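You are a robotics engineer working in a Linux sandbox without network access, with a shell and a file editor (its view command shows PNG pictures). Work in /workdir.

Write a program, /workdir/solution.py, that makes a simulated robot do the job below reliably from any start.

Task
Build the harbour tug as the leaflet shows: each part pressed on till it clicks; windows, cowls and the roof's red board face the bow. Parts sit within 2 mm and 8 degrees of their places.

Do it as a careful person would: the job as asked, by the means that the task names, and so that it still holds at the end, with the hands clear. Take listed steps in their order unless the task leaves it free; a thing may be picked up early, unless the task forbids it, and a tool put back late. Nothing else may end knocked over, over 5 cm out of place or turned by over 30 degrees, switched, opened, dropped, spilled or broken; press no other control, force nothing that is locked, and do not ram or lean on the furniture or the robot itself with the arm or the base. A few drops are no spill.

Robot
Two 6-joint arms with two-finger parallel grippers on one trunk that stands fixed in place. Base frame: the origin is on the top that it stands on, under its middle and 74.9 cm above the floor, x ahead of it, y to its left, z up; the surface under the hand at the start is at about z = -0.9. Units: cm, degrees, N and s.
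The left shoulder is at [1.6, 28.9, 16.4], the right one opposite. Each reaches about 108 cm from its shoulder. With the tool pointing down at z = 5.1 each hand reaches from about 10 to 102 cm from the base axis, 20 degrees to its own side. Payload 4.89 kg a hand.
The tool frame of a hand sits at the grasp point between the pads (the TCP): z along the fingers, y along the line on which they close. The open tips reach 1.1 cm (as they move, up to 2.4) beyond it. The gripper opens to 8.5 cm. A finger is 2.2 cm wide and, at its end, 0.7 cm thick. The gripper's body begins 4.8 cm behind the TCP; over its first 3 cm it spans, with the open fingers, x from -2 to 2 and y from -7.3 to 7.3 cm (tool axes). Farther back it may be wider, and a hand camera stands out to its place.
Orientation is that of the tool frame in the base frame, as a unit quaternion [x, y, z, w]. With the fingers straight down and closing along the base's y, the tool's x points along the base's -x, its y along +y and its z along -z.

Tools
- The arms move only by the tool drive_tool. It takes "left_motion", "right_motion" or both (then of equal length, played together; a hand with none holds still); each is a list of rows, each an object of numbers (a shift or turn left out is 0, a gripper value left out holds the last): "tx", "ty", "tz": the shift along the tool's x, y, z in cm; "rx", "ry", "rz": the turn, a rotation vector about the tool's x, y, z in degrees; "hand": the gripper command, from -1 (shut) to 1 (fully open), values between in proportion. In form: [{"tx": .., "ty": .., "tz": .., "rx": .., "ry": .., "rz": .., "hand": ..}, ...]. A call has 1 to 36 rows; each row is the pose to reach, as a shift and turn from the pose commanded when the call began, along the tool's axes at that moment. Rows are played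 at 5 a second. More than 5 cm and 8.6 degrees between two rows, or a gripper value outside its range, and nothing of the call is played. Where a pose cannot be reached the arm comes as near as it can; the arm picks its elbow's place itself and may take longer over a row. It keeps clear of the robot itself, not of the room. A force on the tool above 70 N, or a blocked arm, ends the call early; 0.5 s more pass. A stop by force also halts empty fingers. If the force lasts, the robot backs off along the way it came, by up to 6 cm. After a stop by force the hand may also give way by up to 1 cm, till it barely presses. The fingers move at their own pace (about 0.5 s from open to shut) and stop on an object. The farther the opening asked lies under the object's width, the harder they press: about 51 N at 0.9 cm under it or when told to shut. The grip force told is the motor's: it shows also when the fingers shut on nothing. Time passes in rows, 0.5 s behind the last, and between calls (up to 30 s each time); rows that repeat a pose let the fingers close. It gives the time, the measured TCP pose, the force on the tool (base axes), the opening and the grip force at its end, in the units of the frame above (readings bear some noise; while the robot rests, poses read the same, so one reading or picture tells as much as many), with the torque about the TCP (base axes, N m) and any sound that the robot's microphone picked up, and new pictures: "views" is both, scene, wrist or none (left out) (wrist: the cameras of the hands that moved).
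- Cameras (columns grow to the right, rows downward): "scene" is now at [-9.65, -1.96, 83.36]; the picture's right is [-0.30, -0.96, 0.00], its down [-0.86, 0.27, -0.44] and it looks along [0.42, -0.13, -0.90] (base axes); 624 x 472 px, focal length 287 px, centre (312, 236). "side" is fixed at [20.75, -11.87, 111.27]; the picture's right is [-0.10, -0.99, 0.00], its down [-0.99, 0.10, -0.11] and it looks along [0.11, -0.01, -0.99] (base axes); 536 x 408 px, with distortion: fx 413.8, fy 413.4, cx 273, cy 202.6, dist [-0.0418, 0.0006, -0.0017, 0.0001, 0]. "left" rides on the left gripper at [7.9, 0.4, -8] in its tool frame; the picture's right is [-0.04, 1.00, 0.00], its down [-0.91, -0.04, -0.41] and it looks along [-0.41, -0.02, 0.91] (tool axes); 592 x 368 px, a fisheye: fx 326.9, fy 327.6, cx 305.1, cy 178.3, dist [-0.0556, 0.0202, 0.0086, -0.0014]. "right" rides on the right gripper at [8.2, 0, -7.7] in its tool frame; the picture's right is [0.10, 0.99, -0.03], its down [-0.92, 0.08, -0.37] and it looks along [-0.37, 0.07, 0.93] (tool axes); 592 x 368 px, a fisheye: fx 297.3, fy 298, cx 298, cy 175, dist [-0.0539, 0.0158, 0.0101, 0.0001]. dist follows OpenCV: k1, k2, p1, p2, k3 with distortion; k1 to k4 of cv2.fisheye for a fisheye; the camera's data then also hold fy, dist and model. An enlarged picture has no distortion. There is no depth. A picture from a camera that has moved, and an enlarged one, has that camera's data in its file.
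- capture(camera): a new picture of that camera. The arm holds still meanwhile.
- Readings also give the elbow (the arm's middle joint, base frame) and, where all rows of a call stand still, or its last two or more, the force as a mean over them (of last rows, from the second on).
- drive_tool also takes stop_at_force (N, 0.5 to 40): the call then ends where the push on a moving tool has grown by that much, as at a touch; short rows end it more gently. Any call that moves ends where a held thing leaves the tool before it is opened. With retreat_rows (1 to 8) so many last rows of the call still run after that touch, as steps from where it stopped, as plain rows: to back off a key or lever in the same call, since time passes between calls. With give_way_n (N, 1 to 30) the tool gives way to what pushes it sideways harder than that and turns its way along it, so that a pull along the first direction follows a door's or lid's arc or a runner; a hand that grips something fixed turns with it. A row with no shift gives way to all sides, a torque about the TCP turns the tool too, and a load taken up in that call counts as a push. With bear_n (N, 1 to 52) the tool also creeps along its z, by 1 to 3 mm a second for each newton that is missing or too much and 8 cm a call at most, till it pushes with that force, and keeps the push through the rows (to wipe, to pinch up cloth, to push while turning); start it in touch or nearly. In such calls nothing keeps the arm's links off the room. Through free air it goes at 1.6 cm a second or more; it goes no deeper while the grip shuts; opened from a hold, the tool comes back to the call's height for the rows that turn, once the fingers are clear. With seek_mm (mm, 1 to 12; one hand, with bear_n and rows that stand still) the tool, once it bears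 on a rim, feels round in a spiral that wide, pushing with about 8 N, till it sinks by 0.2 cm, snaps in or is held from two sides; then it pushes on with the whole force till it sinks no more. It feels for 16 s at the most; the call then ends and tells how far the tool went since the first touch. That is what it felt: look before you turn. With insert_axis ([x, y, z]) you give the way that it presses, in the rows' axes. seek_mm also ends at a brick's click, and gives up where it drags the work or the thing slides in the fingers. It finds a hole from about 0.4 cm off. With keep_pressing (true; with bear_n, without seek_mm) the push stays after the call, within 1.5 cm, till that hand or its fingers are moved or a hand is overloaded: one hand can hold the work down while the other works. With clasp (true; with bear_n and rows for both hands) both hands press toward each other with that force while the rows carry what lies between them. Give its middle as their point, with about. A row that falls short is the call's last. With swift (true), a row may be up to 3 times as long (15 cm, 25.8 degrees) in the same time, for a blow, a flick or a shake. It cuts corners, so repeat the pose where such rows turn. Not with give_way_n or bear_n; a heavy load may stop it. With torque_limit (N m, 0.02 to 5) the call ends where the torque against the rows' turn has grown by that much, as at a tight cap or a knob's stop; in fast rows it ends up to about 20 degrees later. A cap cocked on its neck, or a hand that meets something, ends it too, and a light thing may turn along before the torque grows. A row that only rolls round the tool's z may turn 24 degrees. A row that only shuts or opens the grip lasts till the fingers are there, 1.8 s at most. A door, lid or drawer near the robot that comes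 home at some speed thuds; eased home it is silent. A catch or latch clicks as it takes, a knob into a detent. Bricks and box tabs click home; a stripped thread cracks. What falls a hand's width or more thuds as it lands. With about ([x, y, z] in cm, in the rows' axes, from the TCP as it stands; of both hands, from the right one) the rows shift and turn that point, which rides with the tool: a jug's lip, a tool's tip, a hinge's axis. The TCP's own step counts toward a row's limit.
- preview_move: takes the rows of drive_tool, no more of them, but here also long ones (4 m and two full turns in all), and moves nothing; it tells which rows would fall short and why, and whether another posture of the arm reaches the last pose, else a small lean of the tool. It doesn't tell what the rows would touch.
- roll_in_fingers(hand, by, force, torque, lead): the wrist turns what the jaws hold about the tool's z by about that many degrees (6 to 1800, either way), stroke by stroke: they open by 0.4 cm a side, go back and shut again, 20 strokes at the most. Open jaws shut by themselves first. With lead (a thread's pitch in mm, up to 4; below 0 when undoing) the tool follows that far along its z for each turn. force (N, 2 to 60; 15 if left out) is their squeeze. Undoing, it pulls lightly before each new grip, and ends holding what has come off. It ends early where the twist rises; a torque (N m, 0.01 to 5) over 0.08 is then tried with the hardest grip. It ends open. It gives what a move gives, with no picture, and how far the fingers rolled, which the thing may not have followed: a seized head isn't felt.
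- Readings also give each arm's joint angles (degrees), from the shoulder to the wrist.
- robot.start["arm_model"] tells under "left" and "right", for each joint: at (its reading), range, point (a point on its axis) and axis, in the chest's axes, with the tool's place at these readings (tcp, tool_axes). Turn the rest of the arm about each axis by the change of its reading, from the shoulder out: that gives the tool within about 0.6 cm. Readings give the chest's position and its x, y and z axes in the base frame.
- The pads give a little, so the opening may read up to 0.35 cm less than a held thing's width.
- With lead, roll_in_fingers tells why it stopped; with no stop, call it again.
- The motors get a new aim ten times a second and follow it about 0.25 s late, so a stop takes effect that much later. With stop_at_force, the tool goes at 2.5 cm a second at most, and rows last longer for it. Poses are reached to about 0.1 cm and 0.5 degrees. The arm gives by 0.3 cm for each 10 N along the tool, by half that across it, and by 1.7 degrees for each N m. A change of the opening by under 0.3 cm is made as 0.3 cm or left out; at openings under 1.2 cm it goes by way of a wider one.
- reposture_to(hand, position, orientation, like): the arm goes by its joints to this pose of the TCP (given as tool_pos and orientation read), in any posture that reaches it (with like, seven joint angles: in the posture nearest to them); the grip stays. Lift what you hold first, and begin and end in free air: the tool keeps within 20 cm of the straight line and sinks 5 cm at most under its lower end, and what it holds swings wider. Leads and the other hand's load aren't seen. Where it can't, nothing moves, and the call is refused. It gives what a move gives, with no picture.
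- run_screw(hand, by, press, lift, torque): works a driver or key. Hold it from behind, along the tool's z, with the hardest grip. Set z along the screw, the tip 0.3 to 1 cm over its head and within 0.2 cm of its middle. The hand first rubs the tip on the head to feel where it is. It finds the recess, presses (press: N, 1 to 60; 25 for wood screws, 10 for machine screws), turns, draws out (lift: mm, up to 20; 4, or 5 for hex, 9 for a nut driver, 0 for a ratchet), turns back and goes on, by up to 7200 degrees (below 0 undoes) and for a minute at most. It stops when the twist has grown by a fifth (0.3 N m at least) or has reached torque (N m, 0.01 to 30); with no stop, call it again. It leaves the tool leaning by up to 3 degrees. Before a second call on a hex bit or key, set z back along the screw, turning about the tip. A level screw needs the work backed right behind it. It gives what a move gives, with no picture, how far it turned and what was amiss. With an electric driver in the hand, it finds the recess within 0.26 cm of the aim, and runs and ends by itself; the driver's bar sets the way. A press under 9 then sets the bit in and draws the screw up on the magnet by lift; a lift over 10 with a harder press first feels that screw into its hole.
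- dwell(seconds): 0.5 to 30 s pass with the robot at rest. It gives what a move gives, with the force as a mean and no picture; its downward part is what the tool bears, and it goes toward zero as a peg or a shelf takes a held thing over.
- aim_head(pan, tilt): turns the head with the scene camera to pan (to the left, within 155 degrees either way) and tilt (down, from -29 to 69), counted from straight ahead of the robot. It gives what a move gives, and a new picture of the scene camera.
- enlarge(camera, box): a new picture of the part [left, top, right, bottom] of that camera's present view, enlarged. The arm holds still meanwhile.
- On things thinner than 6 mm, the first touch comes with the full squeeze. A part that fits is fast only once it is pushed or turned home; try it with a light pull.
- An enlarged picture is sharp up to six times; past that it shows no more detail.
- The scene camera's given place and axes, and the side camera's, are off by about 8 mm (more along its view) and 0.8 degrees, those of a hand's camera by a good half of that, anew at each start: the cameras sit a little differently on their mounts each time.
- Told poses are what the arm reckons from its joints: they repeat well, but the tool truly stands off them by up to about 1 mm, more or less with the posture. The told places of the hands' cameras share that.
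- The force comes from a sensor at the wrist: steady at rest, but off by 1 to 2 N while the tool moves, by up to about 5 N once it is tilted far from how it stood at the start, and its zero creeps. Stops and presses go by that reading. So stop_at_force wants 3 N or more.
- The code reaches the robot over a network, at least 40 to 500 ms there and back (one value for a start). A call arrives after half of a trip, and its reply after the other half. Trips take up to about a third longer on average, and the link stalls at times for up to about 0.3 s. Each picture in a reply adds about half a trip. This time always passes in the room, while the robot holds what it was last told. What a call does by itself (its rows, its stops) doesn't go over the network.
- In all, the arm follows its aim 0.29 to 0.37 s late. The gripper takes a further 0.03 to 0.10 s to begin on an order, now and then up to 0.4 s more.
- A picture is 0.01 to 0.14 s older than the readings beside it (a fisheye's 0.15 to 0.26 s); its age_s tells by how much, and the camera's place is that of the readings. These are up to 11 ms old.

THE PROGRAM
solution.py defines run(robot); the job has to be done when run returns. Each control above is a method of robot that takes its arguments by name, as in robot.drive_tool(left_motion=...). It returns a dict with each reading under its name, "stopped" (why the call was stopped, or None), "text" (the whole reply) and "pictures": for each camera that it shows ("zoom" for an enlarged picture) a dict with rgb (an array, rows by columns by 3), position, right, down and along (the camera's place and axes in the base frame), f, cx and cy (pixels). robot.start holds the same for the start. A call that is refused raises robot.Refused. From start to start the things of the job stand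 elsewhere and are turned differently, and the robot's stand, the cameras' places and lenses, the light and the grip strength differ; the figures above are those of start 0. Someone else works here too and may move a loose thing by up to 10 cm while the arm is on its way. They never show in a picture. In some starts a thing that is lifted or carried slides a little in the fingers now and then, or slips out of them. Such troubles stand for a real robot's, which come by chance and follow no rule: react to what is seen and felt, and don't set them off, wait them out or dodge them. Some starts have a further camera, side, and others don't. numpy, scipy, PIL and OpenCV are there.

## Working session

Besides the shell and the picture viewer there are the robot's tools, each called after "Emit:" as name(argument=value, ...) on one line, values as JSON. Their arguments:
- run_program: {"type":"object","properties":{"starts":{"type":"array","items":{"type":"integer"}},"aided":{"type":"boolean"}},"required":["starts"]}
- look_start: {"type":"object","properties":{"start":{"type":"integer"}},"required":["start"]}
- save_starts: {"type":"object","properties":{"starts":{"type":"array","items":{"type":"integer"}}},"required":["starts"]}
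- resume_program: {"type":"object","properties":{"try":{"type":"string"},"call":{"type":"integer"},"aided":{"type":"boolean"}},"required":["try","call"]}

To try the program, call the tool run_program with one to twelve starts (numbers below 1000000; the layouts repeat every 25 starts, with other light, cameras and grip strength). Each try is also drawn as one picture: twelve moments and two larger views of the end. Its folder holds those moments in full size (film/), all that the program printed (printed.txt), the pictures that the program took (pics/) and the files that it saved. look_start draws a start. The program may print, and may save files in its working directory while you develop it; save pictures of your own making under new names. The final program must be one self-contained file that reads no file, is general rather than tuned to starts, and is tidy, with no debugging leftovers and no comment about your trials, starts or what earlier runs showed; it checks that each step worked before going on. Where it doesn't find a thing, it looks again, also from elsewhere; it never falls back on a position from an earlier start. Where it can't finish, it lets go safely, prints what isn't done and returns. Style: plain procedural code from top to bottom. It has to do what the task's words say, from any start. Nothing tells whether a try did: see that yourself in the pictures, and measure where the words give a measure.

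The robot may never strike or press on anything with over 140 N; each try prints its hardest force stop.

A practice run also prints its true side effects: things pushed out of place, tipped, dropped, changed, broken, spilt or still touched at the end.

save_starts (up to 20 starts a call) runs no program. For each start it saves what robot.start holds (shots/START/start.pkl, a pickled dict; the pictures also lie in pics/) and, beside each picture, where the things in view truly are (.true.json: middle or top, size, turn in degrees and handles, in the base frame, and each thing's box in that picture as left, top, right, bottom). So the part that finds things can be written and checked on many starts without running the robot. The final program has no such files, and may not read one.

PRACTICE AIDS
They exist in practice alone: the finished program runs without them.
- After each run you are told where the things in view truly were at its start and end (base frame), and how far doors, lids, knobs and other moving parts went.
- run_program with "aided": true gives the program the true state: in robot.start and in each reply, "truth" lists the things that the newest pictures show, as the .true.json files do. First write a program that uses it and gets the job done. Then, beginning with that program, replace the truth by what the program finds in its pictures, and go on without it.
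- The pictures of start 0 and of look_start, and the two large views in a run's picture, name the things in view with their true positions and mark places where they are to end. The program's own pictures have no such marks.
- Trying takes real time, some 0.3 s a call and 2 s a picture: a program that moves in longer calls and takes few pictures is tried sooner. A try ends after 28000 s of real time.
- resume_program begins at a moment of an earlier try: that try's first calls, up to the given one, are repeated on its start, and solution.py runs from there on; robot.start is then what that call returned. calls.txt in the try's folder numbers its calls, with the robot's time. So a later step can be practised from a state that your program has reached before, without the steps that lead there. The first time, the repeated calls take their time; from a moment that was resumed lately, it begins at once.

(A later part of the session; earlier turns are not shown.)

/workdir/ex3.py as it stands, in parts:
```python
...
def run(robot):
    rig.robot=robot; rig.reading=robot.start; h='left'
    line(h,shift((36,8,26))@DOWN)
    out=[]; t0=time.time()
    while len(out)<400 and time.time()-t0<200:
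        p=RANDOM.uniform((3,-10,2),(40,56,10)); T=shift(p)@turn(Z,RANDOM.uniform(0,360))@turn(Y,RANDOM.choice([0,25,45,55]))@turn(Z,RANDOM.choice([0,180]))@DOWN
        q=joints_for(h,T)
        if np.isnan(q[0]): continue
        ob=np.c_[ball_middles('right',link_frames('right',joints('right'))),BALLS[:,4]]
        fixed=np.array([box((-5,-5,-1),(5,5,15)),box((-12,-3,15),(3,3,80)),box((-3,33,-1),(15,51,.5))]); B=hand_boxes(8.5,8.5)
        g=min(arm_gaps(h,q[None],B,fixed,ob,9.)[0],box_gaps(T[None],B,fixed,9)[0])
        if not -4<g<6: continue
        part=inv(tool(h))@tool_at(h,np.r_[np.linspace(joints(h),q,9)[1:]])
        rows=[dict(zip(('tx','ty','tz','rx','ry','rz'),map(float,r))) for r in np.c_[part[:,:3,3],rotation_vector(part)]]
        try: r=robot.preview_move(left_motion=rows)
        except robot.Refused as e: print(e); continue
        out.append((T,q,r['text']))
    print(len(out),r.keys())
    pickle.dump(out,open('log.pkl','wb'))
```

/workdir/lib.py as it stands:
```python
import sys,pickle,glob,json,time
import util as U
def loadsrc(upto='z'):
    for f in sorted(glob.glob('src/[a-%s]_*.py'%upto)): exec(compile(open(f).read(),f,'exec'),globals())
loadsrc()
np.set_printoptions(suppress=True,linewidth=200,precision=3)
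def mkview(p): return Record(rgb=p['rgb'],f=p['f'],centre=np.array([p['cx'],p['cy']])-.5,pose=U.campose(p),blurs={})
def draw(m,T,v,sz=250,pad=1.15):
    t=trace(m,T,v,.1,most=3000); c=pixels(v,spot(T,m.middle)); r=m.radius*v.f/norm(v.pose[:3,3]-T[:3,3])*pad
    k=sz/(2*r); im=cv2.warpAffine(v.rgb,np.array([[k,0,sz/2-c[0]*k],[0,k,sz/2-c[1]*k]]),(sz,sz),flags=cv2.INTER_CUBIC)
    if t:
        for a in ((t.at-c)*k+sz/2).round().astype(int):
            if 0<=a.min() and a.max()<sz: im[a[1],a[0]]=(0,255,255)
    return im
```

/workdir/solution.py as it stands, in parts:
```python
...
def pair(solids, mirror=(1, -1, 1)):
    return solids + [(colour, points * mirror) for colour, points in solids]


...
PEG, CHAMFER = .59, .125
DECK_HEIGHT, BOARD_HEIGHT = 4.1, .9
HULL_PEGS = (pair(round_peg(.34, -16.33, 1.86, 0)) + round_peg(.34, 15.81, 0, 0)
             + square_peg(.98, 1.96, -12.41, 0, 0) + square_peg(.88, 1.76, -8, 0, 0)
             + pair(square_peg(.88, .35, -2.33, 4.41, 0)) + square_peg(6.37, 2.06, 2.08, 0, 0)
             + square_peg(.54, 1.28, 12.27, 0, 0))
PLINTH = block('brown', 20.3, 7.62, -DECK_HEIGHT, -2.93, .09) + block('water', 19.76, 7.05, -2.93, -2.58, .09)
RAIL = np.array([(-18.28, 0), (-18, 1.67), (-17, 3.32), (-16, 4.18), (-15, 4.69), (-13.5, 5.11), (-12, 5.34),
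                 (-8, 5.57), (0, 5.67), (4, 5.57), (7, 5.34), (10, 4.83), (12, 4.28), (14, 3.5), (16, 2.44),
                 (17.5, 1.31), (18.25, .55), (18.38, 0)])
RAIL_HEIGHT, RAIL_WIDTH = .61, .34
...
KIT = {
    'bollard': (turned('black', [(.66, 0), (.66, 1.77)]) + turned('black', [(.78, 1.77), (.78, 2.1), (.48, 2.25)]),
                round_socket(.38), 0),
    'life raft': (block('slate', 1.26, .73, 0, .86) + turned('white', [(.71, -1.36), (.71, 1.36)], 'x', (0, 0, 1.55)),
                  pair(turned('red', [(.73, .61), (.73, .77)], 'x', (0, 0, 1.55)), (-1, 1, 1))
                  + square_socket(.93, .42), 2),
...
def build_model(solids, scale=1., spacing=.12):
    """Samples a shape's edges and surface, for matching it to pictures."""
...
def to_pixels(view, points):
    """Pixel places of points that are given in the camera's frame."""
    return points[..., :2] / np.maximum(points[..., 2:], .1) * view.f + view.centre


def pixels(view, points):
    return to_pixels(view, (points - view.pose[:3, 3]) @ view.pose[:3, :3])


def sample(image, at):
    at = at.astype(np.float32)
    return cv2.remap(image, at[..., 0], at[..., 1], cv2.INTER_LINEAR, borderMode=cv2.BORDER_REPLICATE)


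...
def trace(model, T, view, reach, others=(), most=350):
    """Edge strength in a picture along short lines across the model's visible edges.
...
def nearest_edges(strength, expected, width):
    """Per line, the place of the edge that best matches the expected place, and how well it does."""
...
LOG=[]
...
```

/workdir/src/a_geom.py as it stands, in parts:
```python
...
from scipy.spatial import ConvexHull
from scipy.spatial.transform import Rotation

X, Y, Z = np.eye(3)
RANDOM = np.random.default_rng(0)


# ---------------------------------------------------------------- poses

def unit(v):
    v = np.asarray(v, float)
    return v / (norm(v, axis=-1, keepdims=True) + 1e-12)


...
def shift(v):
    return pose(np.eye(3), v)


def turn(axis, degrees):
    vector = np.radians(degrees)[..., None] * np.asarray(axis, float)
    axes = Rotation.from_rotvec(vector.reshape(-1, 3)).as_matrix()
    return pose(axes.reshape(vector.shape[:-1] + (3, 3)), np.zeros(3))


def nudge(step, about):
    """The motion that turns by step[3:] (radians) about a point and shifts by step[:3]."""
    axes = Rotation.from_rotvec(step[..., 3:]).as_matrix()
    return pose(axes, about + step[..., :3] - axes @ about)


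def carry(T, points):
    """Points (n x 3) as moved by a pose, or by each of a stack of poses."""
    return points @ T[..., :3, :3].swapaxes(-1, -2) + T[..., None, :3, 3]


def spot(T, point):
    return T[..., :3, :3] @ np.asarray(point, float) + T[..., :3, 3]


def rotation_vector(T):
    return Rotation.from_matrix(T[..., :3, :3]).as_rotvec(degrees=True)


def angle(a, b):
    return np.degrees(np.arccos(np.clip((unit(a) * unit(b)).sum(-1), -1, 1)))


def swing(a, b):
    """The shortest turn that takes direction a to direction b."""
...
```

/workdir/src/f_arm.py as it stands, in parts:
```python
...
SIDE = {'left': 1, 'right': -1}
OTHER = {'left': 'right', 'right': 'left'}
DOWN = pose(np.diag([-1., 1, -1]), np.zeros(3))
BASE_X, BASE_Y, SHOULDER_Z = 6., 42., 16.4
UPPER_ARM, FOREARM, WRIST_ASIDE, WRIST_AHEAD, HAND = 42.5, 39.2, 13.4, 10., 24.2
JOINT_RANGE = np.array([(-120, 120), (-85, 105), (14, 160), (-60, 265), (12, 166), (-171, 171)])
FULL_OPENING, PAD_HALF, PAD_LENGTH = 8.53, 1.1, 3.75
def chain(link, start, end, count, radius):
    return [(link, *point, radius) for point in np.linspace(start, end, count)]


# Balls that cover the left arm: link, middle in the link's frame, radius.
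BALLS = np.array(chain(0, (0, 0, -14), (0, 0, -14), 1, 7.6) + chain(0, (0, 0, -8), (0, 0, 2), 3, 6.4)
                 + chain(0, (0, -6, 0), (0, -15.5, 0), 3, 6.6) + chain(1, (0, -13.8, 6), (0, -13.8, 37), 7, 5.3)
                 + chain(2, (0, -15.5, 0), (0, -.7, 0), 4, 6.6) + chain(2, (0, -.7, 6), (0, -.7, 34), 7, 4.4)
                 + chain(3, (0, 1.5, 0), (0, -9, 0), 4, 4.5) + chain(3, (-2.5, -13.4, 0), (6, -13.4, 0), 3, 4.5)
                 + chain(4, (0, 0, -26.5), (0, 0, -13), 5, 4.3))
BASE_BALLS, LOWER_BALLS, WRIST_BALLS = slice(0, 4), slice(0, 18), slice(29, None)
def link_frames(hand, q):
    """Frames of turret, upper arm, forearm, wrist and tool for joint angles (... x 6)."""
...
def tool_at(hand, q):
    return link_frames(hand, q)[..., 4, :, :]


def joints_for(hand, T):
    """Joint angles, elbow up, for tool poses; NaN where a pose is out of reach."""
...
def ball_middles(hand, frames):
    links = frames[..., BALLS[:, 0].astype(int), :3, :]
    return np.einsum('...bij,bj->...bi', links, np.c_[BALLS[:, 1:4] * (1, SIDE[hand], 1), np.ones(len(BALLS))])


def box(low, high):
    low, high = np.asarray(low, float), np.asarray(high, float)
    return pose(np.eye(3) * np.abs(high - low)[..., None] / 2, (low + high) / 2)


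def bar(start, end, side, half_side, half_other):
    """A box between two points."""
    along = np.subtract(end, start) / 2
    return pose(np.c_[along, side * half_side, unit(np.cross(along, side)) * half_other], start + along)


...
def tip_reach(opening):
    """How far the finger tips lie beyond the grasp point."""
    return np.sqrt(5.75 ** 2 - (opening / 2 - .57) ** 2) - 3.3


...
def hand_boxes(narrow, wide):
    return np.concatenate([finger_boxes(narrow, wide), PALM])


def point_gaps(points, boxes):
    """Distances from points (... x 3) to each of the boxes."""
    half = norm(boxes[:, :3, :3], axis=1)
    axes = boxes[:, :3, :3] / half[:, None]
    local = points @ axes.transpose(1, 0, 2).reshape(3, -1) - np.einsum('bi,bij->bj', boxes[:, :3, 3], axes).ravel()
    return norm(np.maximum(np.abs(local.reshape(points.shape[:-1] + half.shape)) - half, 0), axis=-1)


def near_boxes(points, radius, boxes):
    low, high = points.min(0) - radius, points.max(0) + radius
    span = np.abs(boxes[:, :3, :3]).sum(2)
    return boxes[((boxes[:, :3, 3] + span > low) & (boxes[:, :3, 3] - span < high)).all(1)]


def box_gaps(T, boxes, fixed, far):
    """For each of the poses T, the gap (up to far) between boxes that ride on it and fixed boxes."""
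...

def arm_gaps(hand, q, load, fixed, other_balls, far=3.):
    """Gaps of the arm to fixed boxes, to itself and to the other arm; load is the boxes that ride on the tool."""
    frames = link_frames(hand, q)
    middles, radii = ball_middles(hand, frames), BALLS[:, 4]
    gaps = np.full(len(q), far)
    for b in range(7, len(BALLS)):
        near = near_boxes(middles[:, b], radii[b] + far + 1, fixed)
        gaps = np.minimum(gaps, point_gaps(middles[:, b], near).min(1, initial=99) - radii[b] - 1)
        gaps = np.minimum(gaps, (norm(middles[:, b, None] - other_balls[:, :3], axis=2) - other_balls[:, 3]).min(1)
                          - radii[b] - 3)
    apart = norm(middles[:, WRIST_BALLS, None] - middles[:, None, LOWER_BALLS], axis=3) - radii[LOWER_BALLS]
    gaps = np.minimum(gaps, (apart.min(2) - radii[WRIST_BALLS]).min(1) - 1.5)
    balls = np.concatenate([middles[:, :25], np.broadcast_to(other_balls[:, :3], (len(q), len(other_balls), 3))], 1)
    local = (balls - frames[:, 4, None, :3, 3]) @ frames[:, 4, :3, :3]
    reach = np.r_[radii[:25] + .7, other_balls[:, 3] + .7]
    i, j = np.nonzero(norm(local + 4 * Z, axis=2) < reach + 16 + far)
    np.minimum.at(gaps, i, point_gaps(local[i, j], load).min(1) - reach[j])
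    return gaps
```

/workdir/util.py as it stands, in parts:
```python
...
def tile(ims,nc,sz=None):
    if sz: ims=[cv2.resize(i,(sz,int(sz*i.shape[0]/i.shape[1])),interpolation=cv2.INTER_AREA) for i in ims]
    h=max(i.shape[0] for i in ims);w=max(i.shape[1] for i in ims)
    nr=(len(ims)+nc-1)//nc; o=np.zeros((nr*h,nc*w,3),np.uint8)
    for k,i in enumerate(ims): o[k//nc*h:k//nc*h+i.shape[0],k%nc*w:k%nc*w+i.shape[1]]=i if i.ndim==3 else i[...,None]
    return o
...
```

```bash
cd /workdir && python - <<'EOF'
s=open('src/f_arm.py').read()
s=s.replace("chain(0, (0, 0, -14), (0, 0, -14), 1, 7.6)","chain(0, (0, 0, -13), (0, 0, -13), 1, 8.2)")
a=s.index('def arm_gaps')
s=s[:a]+'''def arm_gaps(hand, frames, load, fixed, other_balls, far):
    """Gaps of the arm to fixed boxes, to itself and to the other arm; load is the boxes that ride on the tool."""
    middles, radii = ball_middles(hand, frames), BALLS[:, 4]
    gaps = np.full(len(frames), float(far))
    for b in range(7, len(BALLS)):
        near = near_boxes(middles[:, b], radii[b] + far + 1, fixed)
        gaps = np.minimum(gaps, point_gaps(middles[:, b], near).min(1, initial=99) - radii[b] - 1)
        gaps = np.minimum(gaps, (cdist(middles[:, b], other_balls) - radii).min(1) - radii[b] - 3)
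    apart = norm(middles[:, WRIST_BALLS, None] - middles[:, None, LOWER_BALLS], axis=3) - radii[LOWER_BALLS]
    gaps = np.minimum(gaps, (apart.min(2) - radii[WRIST_BALLS]).min(1) - 2.3)
    balls = np.concatenate([middles[:, :25], np.broadcast_to(other_balls, middles.shape)], 1)
    local = (balls - frames[:, 4, None, :3, 3]) @ frames[:, 4, :3, :3]
    reach = np.r_[radii[:25], radii] + 1.7
    i, j = np.nonzero(norm(local + 4 * Z, axis=2) < reach + 16 + far)
    np.minimum.at(gaps, i, point_gaps(local[i, j], load).min(1) - reach[j])
    return gaps


'''
open('src/f_arm.py','w').write(s)
s=open('src/a_geom.py').read()
s=s.replace("from scipy.spatial.transform","from scipy.spatial.distance import cdist\nfrom scipy.spatial.transform")
s=s.replace("RANDOM = np.random.default_rng(0)\n","RANDOM = np.random.default_rng(0)\n\n# All that is known about the robot and the things around it.\nworld = Record()\n")
open('src/a_geom.py','w').write(s)
EOF
cat > src/g_room.py <<'EOF'
def hull_solids():
    """The hull without its pegs: plinth, body and rail."""
    line = np.c_[RAIL, np.zeros(len(RAIL))]
    out = np.cross(Z, unit(np.gradient(line, axis=0))) * RAIL_WIDTH / 2
    out[[0, -1]] = -X * RAIL_WIDTH / 2, X * RAIL_WIDTH / 2
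    posts = np.stack([line + side * out + height * Z for side in (1, -1) for height in (0, RAIL_HEIGHT)], 1)
    rail = pair([('white', posts[k:k + 2].reshape(-1, 3)) for k in range(len(line) - 1)])
    outline = np.vstack([line, line * (1, -1, 1)])
    return PLINTH + [('deck', np.vstack([outline, outline * .9 - 2.6 * Z]))] + rail


def hull_boxes():
    line = np.c_[RAIL, np.full(len(RAIL), (RAIL_HEIGHT - 2.6) / 2)]
    sides = [bar(a * mirror, b * mirror, Z, (RAIL_HEIGHT + 2.6) / 2, RAIL_WIDTH / 2 + .03)
             for a, b in zip(line, line[1:]) for mirror in ((1, 1, 1), (1, -1, 1))]
    deck = [box((a[0], -(a[1] + b[1]) / 2, -2.6), (b[0], (a[1] + b[1]) / 2, 0)) for a, b in zip(line, line[1:])]
    rest = [box(points.min(0), points.max(0)) for _, points in PLINTH + HULL_PEGS]
    return pose(np.eye(3) * world.scale, np.zeros(3)) @ np.array(sides + deck + rest)


ROBOT_BOXES = np.array([box((-6, -6, -2), (6, 6, 16)), box((-14, -4, 16), (4, 4, 90))]
                       + [box((-3.2, m * 32.8, -2), (15.2, m * 51.2, .3)) for m in (1, -1)])


def bench_boxes(slack):
    """Table, walls, shelf and its brackets, seen from the hull's place on the bench; slack is the doubt about it."""
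    brackets = [bar((44, y, 50), (20, y, 68), Y, 2 + slack, 1.5) for y in (46, -50)]
    return np.array([box((-60, -90, -20), (60, 120, -DECK_HEIGHT * world.scale - BOARD_HEIGHT)),
                     box((43.5, -90, -20), (60, 120, 120)), box((-60, -90, -20), (60, slack - 61, 120)),
                     box((13.5, -90, 64.5), (60, 120, 120))] + brackets)


def leaflet_boxes(left, right):
    """The leaflet and its stand, from the ends of its lower edge."""
    side = unit(left - right)
    back, middle, half = np.cross(side, Z), (left + right) / 2, norm(left - right) / 2 + .5
    return np.array([bar(middle + (1 + behind) * back, middle + 17 * back + 26 * Z, side, half, 1.2) for behind in (0, 5, 10)])


def part_boxes(kind):
    bounds = world.kit[kind].bounds[:len(KIT[kind][0])]
    return box(bounds[:, 0], bounds[:, 1])


def obstacles(without=None):
    """Boxes round all that the arms have to keep clear of."""
    loose = [part.pose @ part_boxes(part.kind) for part in world.loose if part is not without]
    built = [world.hull @ seat.pose @ part_boxes(seat.kind) for seat in world.seats if seat.filled]
    return np.concatenate([ROBOT_BOXES, *world.room.values(), world.hull @ world.hull_boxes, *loose, *built])


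def clearance(hand, q, load, fixed, far=2.5):
    """How far arm, hand and load stay from everything, for each set of joint angles."""
    gaps = np.full(len(q), -9.)
    k = np.flatnonzero(np.isfinite(q[:, 0]))
    if len(k):
        frames = link_frames(hand, q[k])
        gaps[k] = box_gaps(frames[:, 4], load, fixed, far)
        frames, k = frames[gaps[k] > -1], k[gaps[k] > -1]
    if len(k):
        other = ball_middles(OTHER[hand], link_frames(OTHER[hand], world.rest[OTHER[hand]]))
        gaps[k] = np.minimum(gaps[k], arm_gaps(hand, frames, load, fixed, other, far))
    return gaps


EOF
cat > src/h_move.py <<'EOF'
# ---------------------------------------------------------------- moving

class Trouble(Exception):
    """A step did not go as planned."""


def tool(hand):
    return pose(Rotation.from_quat(world.reading[hand + '_orientation']).as_matrix(), world.reading[hand + '_tool_pos'])


def joints(hand):
    return np.delete(world.reading[hand + '_joint angles'], 2)


def opening(hand):
    return float(np.clip(world.reading[hand + '_width'], 0, FULL_OPENING))


def force(hand):
    return np.array(world.reading[hand + '_force'])


def load_boxes(hand, width=None):
    """The hand, on its way to an opening, with what it holds."""
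    boxes = hand_boxes(*sorted((opening(hand), opening(hand) if width is None else width)))
    if world.held and world.held.hand == hand:
        boxes = np.concatenate([boxes, world.held.pose @ part_boxes(world.held.kind)])
    return boxes


def drive(hand, path, width=None, **options):
    """Plays tool poses, one a row, and tells whether all of them were played."""
    start, path = tool(hand), np.array(path)
    while len(path):
        steps = inv(start) @ path[:36]
        values = np.c_[steps[:, :3, 3], rotation_vector(steps)]
        values = values[np.maximum.accumulate(norm(values[:, 3:], axis=1)) < 150]
        rows = [dict(zip(('tx', 'ty', 'tz', 'rx', 'ry', 'rz'), row)) for row in values.tolist()]
        if width is not None:
            rows[0]['hand'] = float(np.clip(2 * width / FULL_OPENING - 1, -1, 1))
        world.reading = world.robot.drive_tool(**{hand + '_motion': rows}, **options)
        world.clicks += any(line.startswith('heard') and ('snap' in line or 'click' in line)
                            for line in world.reading['text'].splitlines())
        if world.reading['stopped']:
            return False
        start, path = path[len(rows) - 1], path[len(rows):]
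    return True


def line(A, B, step):
    """Poses along the straight way from A to B."""
    vector, way = rotation_vector(inv(A) @ B), B[:3, 3] - A[:3, 3]
    share = np.linspace(0, 1, int(max(norm(way) / step, norm(vector) / 6)) + 2)[1:]
    return shift(share[:, None] * way) @ A @ turn(unit(vector), share * norm(vector))


def slide(hand, goal, step=1., **options):
    """Moves straight to a pose and lets the arm settle there."""
    return drive(hand, [*line(tool(hand), goal, step), goal], **options)


def is_at(hand, goal, tolerance=.5):
    return norm(tool(hand)[:3, 3] - goal[:3, 3]) < tolerance and norm(rotation_vector(inv(goal) @ tool(hand))) < 3


def leg(hand, a, b):
    """Joint angles along the way from a to b, with the tool about a cm from one to the next."""
    T = tool_at(hand, np.linspace(a, b, 9))
    length = norm(np.diff(T[:, :3, 3], axis=0), axis=1).sum() + np.abs(b - a).max() / 5
    return np.linspace(a, b, int(length / 1.3) + 3)


def find_route(hand, goal, load, fixed):
    """Postures between which the arm can go straight in its joints; the farther from both ends, the more room is kept."""
    ends = np.array([joints(hand), goal])
    T, end_gaps = tool_at(hand, ends), clearance(hand, ends, load, fixed)

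    def is_free(q, room):
        away = cdist(tool_at(hand, q)[:, :3, 3], T[:, :3, 3])
        return clearance(hand, q, load, fixed) >= np.minimum((np.minimum(.6 * end_gaps, end_gaps) - .1 + .12 * away).min(1), room)

    lifted = [joints_for(hand, shift(height * Z) @ T) for height in (4, 9, 15)]
    routes = [[]] + [[a[0], b[1]] for a, b in product(lifted, lifted)]
    for room in (2., 1.):
        between = ends[0] + RANDOM.random((300, 6)) * (ends[1] - ends[0])
        between += RANDOM.normal(size=(300, 6)) * (25, 20, 20, 25, 20, 30) * np.linspace(.2, 1.5, 300)[:, None]
        between = np.clip(between, *JOINT_RANGE.T)
        between = between[(norm(joints_for(hand, tool_at(hand, between)) - between, axis=1) < 1) & is_free(between, room)]
        for k, q in enumerate(between[:45]):
            routes += [[q]] if k % 4 == 3 else [[lifted[k % 4][0], q, lifted[k % 4][1]]]
        for route in routes:
            route = [ends[0]] + [q for q in route if np.isfinite(q[0])] + [ends[1]]
            q = np.vstack([leg(hand, a, b) for a, b in zip(route, route[1:])])
            wrist = spot(tool_at(hand, q), -HAND * Z)[:, :2] - (BASE_X, SIDE[hand] * BASE_Y)
            if norm(wrist, axis=1).min() > WRIST_ASIDE + 3 and is_free(q[::5], room).all() and is_free(q, room).all():
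                return route
        routes = []
    raise Trouble('the arm has no free way')


def travel(hand, goal, width=None, without=None):
    """Takes the arm through free air to a posture, slowing down at corners and near things."""
    load, fixed, path = load_boxes(hand, width), obstacles(without), []
    route = find_route(hand, goal, load, fixed)
    for a, b in zip(route, route[1:]):
        q = leg(hand, a, b)
        T = tool_at(hand, q)
        steps = inv(T[:-1]) @ T[1:]
        rows = np.maximum(norm(steps[:, :3, 3], axis=1) / 4.2, norm(rotation_vector(steps), axis=1) / 7.5)
        from_end = np.minimum(rows.cumsum(), rows[::-1].cumsum()[::-1])
        pace = np.minimum(.3 + .5 * from_end, .3 + .3 * clearance(hand, q[1:], load, fixed)).clip(.3, 1)
        rows = np.r_[0, (rows / pace).cumsum()]
        share = np.interp(np.linspace(0, rows[-1], int(rows[-1]) + 2)[1:], rows, np.linspace(0, 1, len(q)))
        path += list(tool_at(hand, a + share[:, None] * (b - a)))
    if not (drive(hand, path + path[-1:], width) and is_at(hand, path[-1])):
        raise Trouble('the arm was stopped on its way')


def use(hand):
    """Sends the other arm to its resting place."""
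    other = OTHER[hand]
    if np.abs(joints(other) - world.rest[other]).max() > 2:
        travel(other, world.rest[other])


def draw_back():
    """Brings both hands from wherever they are to just ahead of their own shoulders."""
    for hand in SIDE:
        x, y, _ = tool(hand)[:3, 3]
        slide(hand, shift(min(36 - x, 0) * X) @ tool(hand), 3)
    for hand in SIDE:
        slide(hand, shift((35, SIDE[hand] * 30, 30)) @ DOWN, 3)
        world.rest[hand] = joints(hand)


def choose_rests():
    """Moves each arm to a resting place as far to its side as the room allows."""
    for hand, m in SIDE.items():
        use(hand)
        places = np.array(list(product(range(24, 46, 3), range(28, 56, 2), (26, 32)))) * (1, m, 1)
        q = joints_for(hand, shift(places) @ DOWN)
        free = clearance(hand, q, load_boxes(hand), obstacles()) > 2
        if free.any():
            q = q[free]
            inmost = (m * ball_middles(hand, link_frames(hand, q))[..., 1]).min(1)
            goal = q[np.argmax(inmost + .2 * m * places[free, 1] + .1 * places[free, 2])]
            travel(hand, goal)
            world.rest[hand] = goal


EOF
cat > src/i_look.py <<'EOF'
# ---------------------------------------------------------------- looking

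GAZE = turn(Y, -15)


def camera_pose(picture):
    axes = Rotation.from_matrix(np.c_[picture['right'], picture['down'], picture['along']]).as_matrix()
    return pose(axes, picture['position'])


def photograph(hand, target, radius):
    """An enlarged picture, by the hand's camera, of a ball round the target."""
    lens = world.robot.start['pictures'][hand]
    local = spot(inv(tool(hand) @ world.mount[hand] @ world.mount_error[hand]), target)
    size = np.array(lens['rgb'].shape[1::-1])
    half = np.clip(lens['f'] * np.arctan(radius / norm(local)), 20, size.min() / 2)
    middle = (lens['cx'], lens['cy']) + lens['f'] * np.radians(angle(local, Z)) * unit(local[:2])
    middle = np.clip(middle, half, size - half)
    picture = world.robot.enlarge(camera=hand, box=np.r_[middle - half, middle + half].round().tolist())['pictures']['zoom']
    told = camera_pose(picture)
    return Record(rgb=picture['rgb'], f=picture['f'], centre=np.array([picture['cx'], picture['cy']]) - .5, told=told,
                  pose=told @ world.mount_error[hand], blurs={}, hand=hand, tool=tool(hand), opening=opening(hand))


def is_in_sight(hand, q, eye, target, fixed):
    """Whether neither the room nor the arms stand between a camera and its target."""
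    ray = target + np.arange(2.5, norm(eye - target) - 8, .8)[:, None] * unit(eye - target)
    balls = [ball_middles(h, link_frames(h, angles)) for h, angles in ((hand, q), (OTHER[hand], world.rest[OTHER[hand]]))]
    return point_gaps(ray, fixed).min() > .4 and all((cdist(ray, b) > BALLS[:, 4] + 1).all() for b in balls)


def look(hand, target, radius, distance=22., tilt=0., unlike=(), twist=0., without=None):
    """Takes the hand's camera to where it sees the target, and takes a picture.

    It keeps near the given distance and tilt from straight above. It looks from another side than the
    views in unlike did and, as far as twist asks, is turned differently from them.
    """
    use(hand)
    grid = np.array(list(product(range(0, 360, 30), (1, 13, 25, 37, 49), range(0, 360, 30), (.8, 1, 1.25, 1.6))), float)
    bearing, lean, roll, stretch = grid.T
    eyes = shift(target) @ turn(Z, bearing) @ turn(Y, lean) @ turn(Z, roll) @ shift(distance * stretch[:, None] * Z) @ DOWN
    q = joints_for(hand, eyes @ inv(shift(world.mount[hand][:3, 3]) @ GAZE))
    cost = np.abs(lean - tilt) / 20 + 4 * np.abs(stretch - 1) + np.abs(q - joints(hand)).max(1) / 120 + np.abs(q[:, 4] - 90) / 100
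    for view in unlike:
        cost += 3 * np.maximum(1 - angle(eyes[:, :3, 3] - target, view.pose[:3, 3] - target) / 45, 0)
        cost += twist * np.maximum(1 - angle(eyes[:, :3, 1], view.tool[:3, 1]) / 70, 0)
    order = np.argsort(cost)[:np.isfinite(cost).sum()]
    fixed, failures = obstacles(without), 0
    width = None if world.held else FULL_OPENING
    for first in range(0, len(order), 80):
        batch = order[first:first + 80]
        for k in batch[clearance(hand, q[batch], load_boxes(hand, width), fixed) > 2]:
            if failures < 4 and is_in_sight(hand, q[k], eyes[k, :3, 3], target, fixed):
                try:
                    travel(hand, q[k], width)
                    return photograph(hand, target, radius)
                except NoWay:
                    failures += 1
    return None


def nearer_hand(point):
    return 'left' if point[1] > 0 else 'right'


def ground_map(view, low, high, height, density):
    """The picture as laid on a level plane, with x along the columns, and which of it the picture covers."""
    x, y = np.meshgrid(*(np.arange(a, b, 1 / density) for a, b in zip(low, high)))
    at = pixels(view, np.stack([x, y, 0 * x + height], -1))
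    smooth = cv2.GaussianBlur(view.rgb, (0, 0), max(.35 * view.f / (view.pose[2, 3] - height) / density, .3))
    return sample(smooth, at).astype(np.float32), ((at > 0) & (at < np.array(view.rgb.shape[1::-1]) - 1)).all(-1)


# ---------------------------------------------------------------- the hull, and the cameras' true places

def set_scale(scale):
    world.scale = scale
    world.hull_model = build_model(hull_solids() + HULL_PEGS, scale, .3)
    world.body_model = build_model(hull_solids(), scale, 5)
    world.peg_model = build_model(HULL_PEGS, scale)
    world.hull_boxes = hull_boxes()


def spot_hull(view, height):
    """The hull's rough pose, from where the bright line of its rail shows best."""
    low, density, half = np.array([0, -50]), 3, 63
    image, seen = ground_map(view, low, (65, 50), height + RAIL_HEIGHT, density)
    ridges = cv2.morphologyEx(np.log(image.min(2) + 10), cv2.MORPH_TOPHAT, np.ones((5, 5))) * seen
    ridges = np.pad(cv2.GaussianBlur(np.minimum(ridges, .7), (0, 0), .8), half)
    outline = np.c_[np.vstack([RAIL, RAIL[::-1] * (1, -1)]), np.zeros(2 * len(RAIL))]
    best = (-np.inf, None)
    for yaw, size in product(np.arange(0, 360, 3.), (.92, .96, 1, 1.04)):
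        drawing = np.zeros((2 * half + 1, 2 * half + 1), np.float32)
        corners = carry(turn(Z, yaw), outline)[:, :2] * size * density + half
        cv2.polylines(drawing, [(corners * 16).astype(np.int32)], True, 1, shift=4)
        match = cv2.matchTemplate(ridges, (drawing - cv2.GaussianBlur(drawing, (0, 0), 2.5)) / drawing.sum(), cv2.TM_CCORR)
        _, merit, _, place = cv2.minMaxLoc(match)
        if merit > best[0]:
            eye, seen_at = view.pose[:3, 3], np.r_[low + np.divide(place, density), height]
            best = merit, shift(eye + (seen_at - eye) * world.scale / size) @ turn(Z, yaw)
    return best[1]


def find_hull(hand):
    views = []
    for tilt, y in ((13, 0), (25, 8), (25, -8), (37, 0)):
        view = look(hand, np.array([32., y, 4]), 28, 42, tilt, views)
        if view:
            views.append(view)
            T, support = fit_edges(world.hull_model, spot_hull(view, world.hull[2, 3]), [view],
                                   (.5, .5, 1, .003, .003, .03), (1.2, .7, .4))
            if support > .55:
                world.hull = T
                return
    raise Trouble('the hull is not to be seen')


def match_pegs(view, doubt):
    """Points on the pegs' edges, each with the line in the picture on which it is seen."""
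    T, _ = fit_edges(world.hull_model, world.hull, [view], (doubt, doubt, doubt, .005, .005, .01), (2 * doubt, doubt, .4))
    body = [(world.body_model, T)]
    T, support = fit_edges(world.peg_model, T, [view], (.1, .1, .2, .005, .005, .005), (.25, .12), body)
    edges = trace(world.peg_model, T, view, .12, body)
    if support < .55:
        return None
    place, merit = nearest_edges(edges.strength, np.zeros(len(edges.at)), 2)
    return Record(view=view, points=world.peg_model.edge[edges.index] / world.scale, across=edges.across,
                  at=edges.at + edges.across * (place * edges.pitch)[:, None], weight=np.sqrt(150 * merit / merit.sum()))


def adjust(matches, touches, guess):
    """Solves for the hull's pose, the kit's scale and the errors of both cameras' mounts.

    Each arm, and each of its postures, is allowed a small shift of its own.
    """
    hands, origin = list(SIDE), np.zeros(3)
    slack = np.r_[3, 3, 3, .001, .001, .05, .04, np.tile([.5, .5, 1, .01, .01, .01, .04, .04, .04], 2),
                  np.full(3 * len(matches), .025)]

    def unpack(x):
        x = x * slack
        arms = dict(zip(hands, x[7:25].reshape(2, 9)))
        return nudge(x[:6], guess[:3, 3]) @ guess, .98 + x[6], arms, x[25:].reshape(-1, 3)

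    def misfit(x):
        hull, scale, arms, postures = unpack(x)
        errors = [x]
        for match, posture in zip(matches, postures):
            arm = arms[match.view.hand]
            camera = shift(arm[6:] + posture) @ match.view.told @ nudge(arm[:6], origin)
            off = ((to_pixels(match.view, carry(inv(camera) @ hull, match.points * scale)) - match.at) * match.across).sum(1)
            errors.append(off * match.weight)
        errors.append([(height + arms[hand][8] - hull[2, 3] - PEG * scale) / .025 for hand, height in touches.items()])
        return np.concatenate(errors)

    world.hull, scale, arms, _ = unpack(least_squares(misfit, np.zeros(len(slack)), method='lm').x)
    world.mount_error = {hand: nudge(arms[hand][:6], origin) for hand in hands}
    set_scale(scale)


def touch_deck(hand):
    """The height of the largest peg's top, as the shut fingers feel it."""
    top = spot(world.hull, np.array([2, 0, PEG]) * world.scale)
    above = shift(top + (tip_reach(0) + 2) * Z) @ DOWN
    travel(hand, joints_for(hand, above), 0)
    if slide(hand, shift(-4 * Z) @ above, .2, stop_at_force=4):
        raise Trouble('the deck is not where it seemed to be')
    drive(hand, [tool(hand)] * 5, bear_n=3)
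    height = tool(hand)[2, 3] - tip_reach(0)
    slide(hand, shift(2 * Z) @ above)
    return height


def calibrate():
    """Measures the hull from several sides with each hand's camera, and by touch."""
    guess = shift(world.hull[:3, 3]) @ swing(world.hull[:3, 2], Z) @ pose(world.hull[:3, :3], np.zeros(3))
    matches, touches = [], {}
    for hand in SIDE:
        views, found = [], 0
        for x, distance, tilt in 2 * [(-5, 34, 0), (8, 26, 13), (-11, 21, 37), (9, 21, 37), (-6, 18, 25), (-10, 24, 37)]:
            view = look(hand, spot(world.hull, x * X), .32 * distance, distance, tilt, views[-4:], twist=3)
            match = view and match_pegs(view, .9 if found < 3 else .4)
            views += [view] if view else []
            if match:
                matches.append(match)
                found += 1
                if found == 4:
                    touches[hand] = touch_deck(hand)
                adjust(matches, touches, guess)
            if found == 6:
                break
        if found < 4:
            raise Trouble('the pegs on the deck are not to be seen')


EOF
python - <<'EOF'
s=open('/workdir/src/h_move.py').read()
s=s.replace('''    """A step did not go as planned."""

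''','''    """A step did not go as planned."""


class NoWay(Trouble):
    """The arm cannot get there, and has not moved."""

''').replace("raise Trouble('the arm has no free way')","raise NoWay('the arm has no free way')")
open('/workdir/src/h_move.py','w').write(s)
EOF
cat > ex4.py <<'EOF'
import pickle,time
def run(robot):
    global photograph,adjust,fit_edges
    OUT=open('out.txt','w'); LOG=[]
    def P(*a): print(*a,file=OUT,flush=True)
    np.set_printoptions(suppress=True,precision=3,linewidth=200)
    _ph,_ad,_fe=photograph,adjust,fit_edges
    def photograph(hand,target,radius):
        v=_ph(hand,target,radius); d=dict(vars(v)); d.update(blurs={},target=target,tag=world.tag); LOG.append(d); P('photo',world.tag,hand,target,v.pose[:3,3],joints(hand),round(time.process_time()),world.reading['time_s']); return v
    def adjust(m,t,g):
        _ad(m,t,g); h=m[-1].view.hand; P('  adj',world.hull[:3,3],round(world.scale,4),world.mount_error[h][:3,3],rotation_vector(world.mount_error[h]),t)
    def fit_edges(*a):
        T,s=_fe(*a); P('  fit',round(s,2),T[:3,3]-a[1][:3,3]); return T,s
    world.__dict__.update(robot=robot,reading=robot.start,clicks=0,held=None,loose=[],seats=[],rest={},hull=shift((32,0,4))@turn(Z,-90),tag='hull')
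    world.mount={h:inv(tool(h))@camera_pose(robot.start['pictures'][h]) for h in SIDE}
    world.mount_error={h:np.eye(4) for h in SIDE}
    set_scale(.98)
    try:
        world.room={'bench':shift((30,0,4))@bench_boxes(12),'leaflet':leaflet_boxes(np.array([49,40,0.]),np.array([49,-42,0.])),'rest':box((0,-70,-2),(70,70,9))[None]}
        draw_back(); find_hull('left')
        bench=shift(world.hull[:3,3])@turn(Z,np.degrees(np.arctan(world.hull[1,1]/world.hull[0,1])))
        world.room.update(bench=bench@bench_boxes(0),leaflet=bench@leaflet_boxes(np.array([20,28,-5.]),np.array([20,-29,-5.])),rest=bench@box((-30,42,-5),(40,80,4))[None])
        choose_rests(); P('rests',world.rest,tool('left')[:3,3],tool('right')[:3,3])
        world.tag='cal'; calibrate()
        world.tag='survey'
        for k,y in enumerate((-45,-22.5,0,22.5,45)):
            for x in (-21,2,25)[::1-2*(k%2)]:
                t=spot(bench,(x,y,-4.5)); 
                if not look(nearer_hand(t),t,14,44): P('no view',t)
        world.tag='leaflet'
        t=spot(bench,(30,0,8)); use('left'); travel('left',joints_for('left',shift(spot(bench,(-3,0,27)))@turn(Y,-38)@DOWN)); photograph('left',t,23)
    finally:
        pickle.dump(dict(log=LOG,**{k:getattr(world,k) for k in('hull','scale','mount','mount_error','rest','room')}),open('log.pkl','wb'))
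EOF
cat src/[a-i]_*.py ex4.py > solution.py; python -c "import solution"
```

```text
(no output)
```

Emit:
run_program(starts=[0])

```text
start 0: the program crashed; ended at 11 s after 4 calls; force stops 0; side effects: none; picture: runs/013_start0/film.png
truly, at the start (base frame, cm): deckhouse middle [45.8, -10.0, 1.6], turned 90.0 degrees; towing winch middle [44.0, 1.2, 1.5], turned -19.0 degrees; engine hatch middle [44.8, -21.5, 0.9], turned -90.0 degrees; lifeboat middle [16.0, 23.3, 0.2], turned -96.0 degrees; anchor windlass middle [41.8, -44.5, 0.9], turned 127.0 degrees; wheelhouse middle [18.6, -52.6, 0.7], turned 163.0 degrees; wheelhouse roof middle [48.1, -38.4, 0.8], turned 2.0 degrees; signal mast middle [55.9, 19.3, -0.4], turned 80.0 degrees; roof beacon middle [30.5, -48.5, 0.7], turned -158.0 degrees; smokestack middle [43.8, 30.2, 1.4], turned -85.0 degrees; smokestack crown middle [31.6, 28.2, 0.6], turned 159.0 degrees; bollard middle [20.8, 32.7, -0.2], turned -64.0 degrees; bollard middle [27.5, 20.8, 0.7], turned -72.0 degrees; bollard middle [49.8, -33.4, 0.7], turned -179.0 degrees; life raft middle [33.8, 19.6, 0.7], turned 85.0 degrees; life raft middle [25.1, -48.7, 0.7], turned 45.0 degrees
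truly, at the end (base frame, cm): deckhouse middle [45.8, -10.0, 1.6], turned 90.0 degrees; towing winch middle [44.0, 1.2, 1.5], turned -19.0 degrees; engine hatch middle [44.8, -21.5, 0.9], turned -90.0 degrees; lifeboat middle [16.0, 23.3, 0.2], turned -96.0 degrees; anchor windlass middle [41.8, -44.5, 0.9], turned 127.0 degrees; wheelhouse middle [18.6, -52.6, 0.7], turned 163.0 degrees; wheelhouse roof middle [48.1, -38.4, 0.8], turned 2.0 degrees; signal mast middle [55.9, 19.3, -0.4], turned 80.0 degrees; roof beacon middle [30.5, -48.5, 0.7], turned -158.0 degrees; smokestack middle [43.8, 30.2, 1.4], turned -85.0 degrees; smokestack crown middle [31.6, 28.2, 0.6], turned 159.0 degrees; bollard middle [20.8, 32.7, -0.2], turned -64.0 degrees; bollard middle [27.5, 20.8, 0.7], turned -72.0 degrees; bollard middle [49.8, -33.4, 0.7], turned -179.0 degrees; life raft middle [33.8, 19.6, 0.7], turned 85.0 degrees; life raft middle [25.1, -48.7, 0.7], turned 45.0 degrees
Traceback (most recent call last):
  File "solution.py", line 952, in run
    draw_back(); find_hull('left')
                 ~~~~~~~~~^^^^^^^^
  File "solution.py", line 852, in find_hull
    raise Trouble('the hull is not to be seen')
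<run_path>.Trouble: the hull is not to be seen
```

```bash
cd /workdir && cut -c1-200 runs/013_start0/out.txt
```

```text
(no output)
```

```bash
cd /workdir && cat > mock.py <<'EOF'
from lib import *
import lib
class Mock:
    class Refused(Exception): pass
    def __init__(s,n):
        s.start=pickle.load(open(f'shots/{n%25}/start.pkl','rb')); s.r={k:v for k,v in s.start.items() if k!='pictures'}; s.r.update(text='',stopped=None); s.calls=0
    def put(s,h,q):
        T=tool_at(h,q); s.r[h+'_tool_pos']=T[:3,3]; s.r[h+'_orientation']=Rotation.from_matrix(T[:3,:3]).as_quat(); s.r[h+'_joint angles']=np.insert(q,2,0)
    def drive_tool(s,**k):
        h='left' if 'left_motion' in k else 'right'; rows=k[h+'_motion']; s.calls+=1; s.r=dict(s.r)
        T0=pose(Rotation.from_quat(s.r[h+'_orientation']).as_matrix(),s.r[h+'_tool_pos'])
        V=np.array([[0]*6]+[[r[a] for a in('tx','ty','tz','rx','ry','rz')] for r in rows]); T=T0@pose(Rotation.from_rotvec(V[:,3:],degrees=True).as_matrix(),V[:,:3]); D=inv(T[:-1])@T[1:]
        assert norm(D[:,:3,3],axis=1).max()<5 and norm(rotation_vector(D),axis=1).max()<8.6 and len(rows)<=36
        q=joints_for(h,T[-1]); assert np.isfinite(q).all(),T[-1]
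        s.put(h,q); s.r['time_s']+=.5+.2*len(rows)
        if 'hand' in rows[0]: s.r[h+'_width']=(rows[0]['hand']+1)/2*8.53
        return s.r
def setup(n):
    robot=Mock(n)
    world.__dict__.update(robot=robot,reading=robot.start,clicks=0,held=None,loose=[],seats=[],rest={},hull=shift((32,0,4))@turn(Z,-90),tag='hull')
    world.mount={h:inv(tool(h))@camera_pose(robot.start['pictures'][h]) for h in SIDE}
    world.mount_error={h:np.eye(4) for h in SIDE}
    set_scale(.98)
EOF
cat > t5.py <<'EOF'
from mock import *
setup(0)
world.room={'bench':shift((30,0,4))@bench_boxes(12),'leaflet':leaflet_boxes(np.array([49,40,0.]),np.array([49,-42,0.])),'rest':box((0,-70,-2),(70,70,9))[None]}
draw_back(); print(world.rest)
_c=clearance
def c(h,q,l,f,far=2.5):
    g=_c(h,q,l,f,far); print(len(q),np.percentile(g,[0,50,100])); return g
lib.clearance=c
lib.photograph=lambda *a:1
for h in SIDE: c(h,joints(h)[None],load_boxes(h),obstacles())
print(look('left',np.array([32.,0,4]),28,42,13))
EOF
python t5.py | head -20
```

```text
{'left': array([ -2.795, -29.321, 118.233,  88.911,  90.   ,  -2.795]), 'right': array([ -2.795, -29.321, 118.233,  88.911,  90.   ,  -2.795])}
1 [2.5 2.5 2.5]
1 [-0.895 -0.895 -0.895]
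80 [-5.861  2.285  2.5  ]
80 [-3.035  1.399  2.5  ]
80 [-3.065  2.5    2.5  ]
80 [-9.521  2.5    2.5  ]
80 [-10.351   2.5     2.5  ]
80 [-5.5  2.5  2.5]
80 [-5.5  2.5  2.5]
80 [-5.5  2.5  2.5]
80 [-9.562  2.5    2.5  ]
80 [-9.537  2.5    2.5  ]
80 [-10.712  -2.376   2.5  ]
80 [-9.263  0.935  2.5  ]
80 [-8.487  2.5    2.5  ]
80 [-5.5    2.404  2.5  ]
80 [-10.905   2.5     2.5  ]
80 [-5.785  2.5    2.5  ]
80 [-8.544  2.5    2.5  ]
```

```bash
cd /workdir && python - <<'EOF'
s=open('src/i_look.py').read()
s=s.replace("    return point_gaps(ray, fixed).min() > .4","    fixed = fixed[point_gaps(target, fixed) > 0]\n    return point_gaps(ray, fixed).min() > .4")
open('src/i_look.py','w').write(s)
EOF
python t5.py | tail -4; cat src/[a-i]_*.py ex4.py > solution.py
```

```text
7 [2.263 2.5   2.5  ]
31 [2.261 2.5   2.5  ]
30 [2.261 2.5   2.5  ]
1
```

Emit:
run_program(starts=[0])

```text
start 0: the program crashed; ended at 181 s after 66 calls; force stops 0; side effects: none; picture: runs/014_start0/film.png
truly, at the start (base frame, cm): deckhouse middle [45.8, -10.0, 1.6], turned 90.0 degrees; towing winch middle [44.0, 1.2, 1.5], turned -19.0 degrees; engine hatch middle [44.8, -21.5, 0.9], turned -90.0 degrees; lifeboat middle [16.0, 23.3, 0.2], turned -96.0 degrees; anchor windlass middle [41.8, -44.5, 0.9], turned 127.0 degrees; wheelhouse middle [18.6, -52.6, 0.7], turned 163.0 degrees; wheelhouse roof middle [48.1, -38.4, 0.8], turned 2.0 degrees; signal mast middle [55.9, 19.3, -0.4], turned 80.0 degrees; roof beacon middle [30.5, -48.5, 0.7], turned -158.0 degrees; smokestack middle [43.8, 30.2, 1.4], turned -85.0 degrees; smokestack crown middle [31.6, 28.2, 0.6], turned 159.0 degrees; bollard middle [20.8, 32.7, -0.2], turned -64.0 degrees; bollard middle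 [27.5, 20.8, 0.7], turned -72.0 degrees; bollard middle [49.8, -33.4, 0.7], turned -179.0 degrees; life raft middle [33.8, 19.6, 0.7], turned 85.0 degrees; life raft middle [25.1, -48.7, 0.7], turned 45.0 degrees
truly, at the end (base frame, cm): deckhouse middle [45.8, -10.0, 1.6], turned 90.0 degrees; towing winch middle [44.0, 1.2, 1.5], turned -19.0 degrees; engine hatch middle [44.8, -21.5, 0.9], turned -90.0 degrees; lifeboat middle [16.0, 23.3, 0.2], turned -96.0 degrees; anchor windlass middle [41.8, -44.5, 0.9], turned 127.0 degrees; wheelhouse middle [18.6, -52.6, 0.7], turned 163.0 degrees; wheelhouse roof middle [48.1, -38.4, 0.8], turned 2.0 degrees; signal mast middle [55.9, 19.3, -0.4], turned 80.0 degrees; roof beacon middle [30.3, -48.5, 0.7], turned 174.0 degrees; smokestack middle [43.7, 30.0, 1.4], turned -117.0 degrees; smokestack crown middle [31.6, 28.2, 0.6], turned 159.0 degrees; bollard middle [20.8, 32.7, -0.2], turned -64.0 degrees; bollard middle [27.5, 20.8, 0.7], turned -72.0 degrees; bollard middle [49.8, -33.4, 0.7], turned -179.0 degrees; life raft middle [33.8, 19.6, 0.7], turned 85.0 degrees; life raft middle [25.1, -48.7, 0.7], turned 45.0 degrees
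Traceback (most recent call last):
  File "solution.py", line 964, in run
    t=spot(bench,(30,0,8)); use('left'); travel('left',joints_for('left',shift(spot(bench,(-3,0,27)))@turn(Y,-38)@DOWN)); photograph('left',t,23)
                                         ~~~~~~^^^^^^^^^^^^^^^^^^^^^^^^^^^^^^^^^^^^^^^^^^^^^^^^^^^^^^^^^^^^^^^^^^^^^^^^^
  File "solution.py", line 691, in travel
    route = find_route(hand, goal, load, fixed)
  File "solution.py", line 685, in find_route
    raise NoWay('the arm has no free way')
<run_path>.NoWay: the arm has no free way
```

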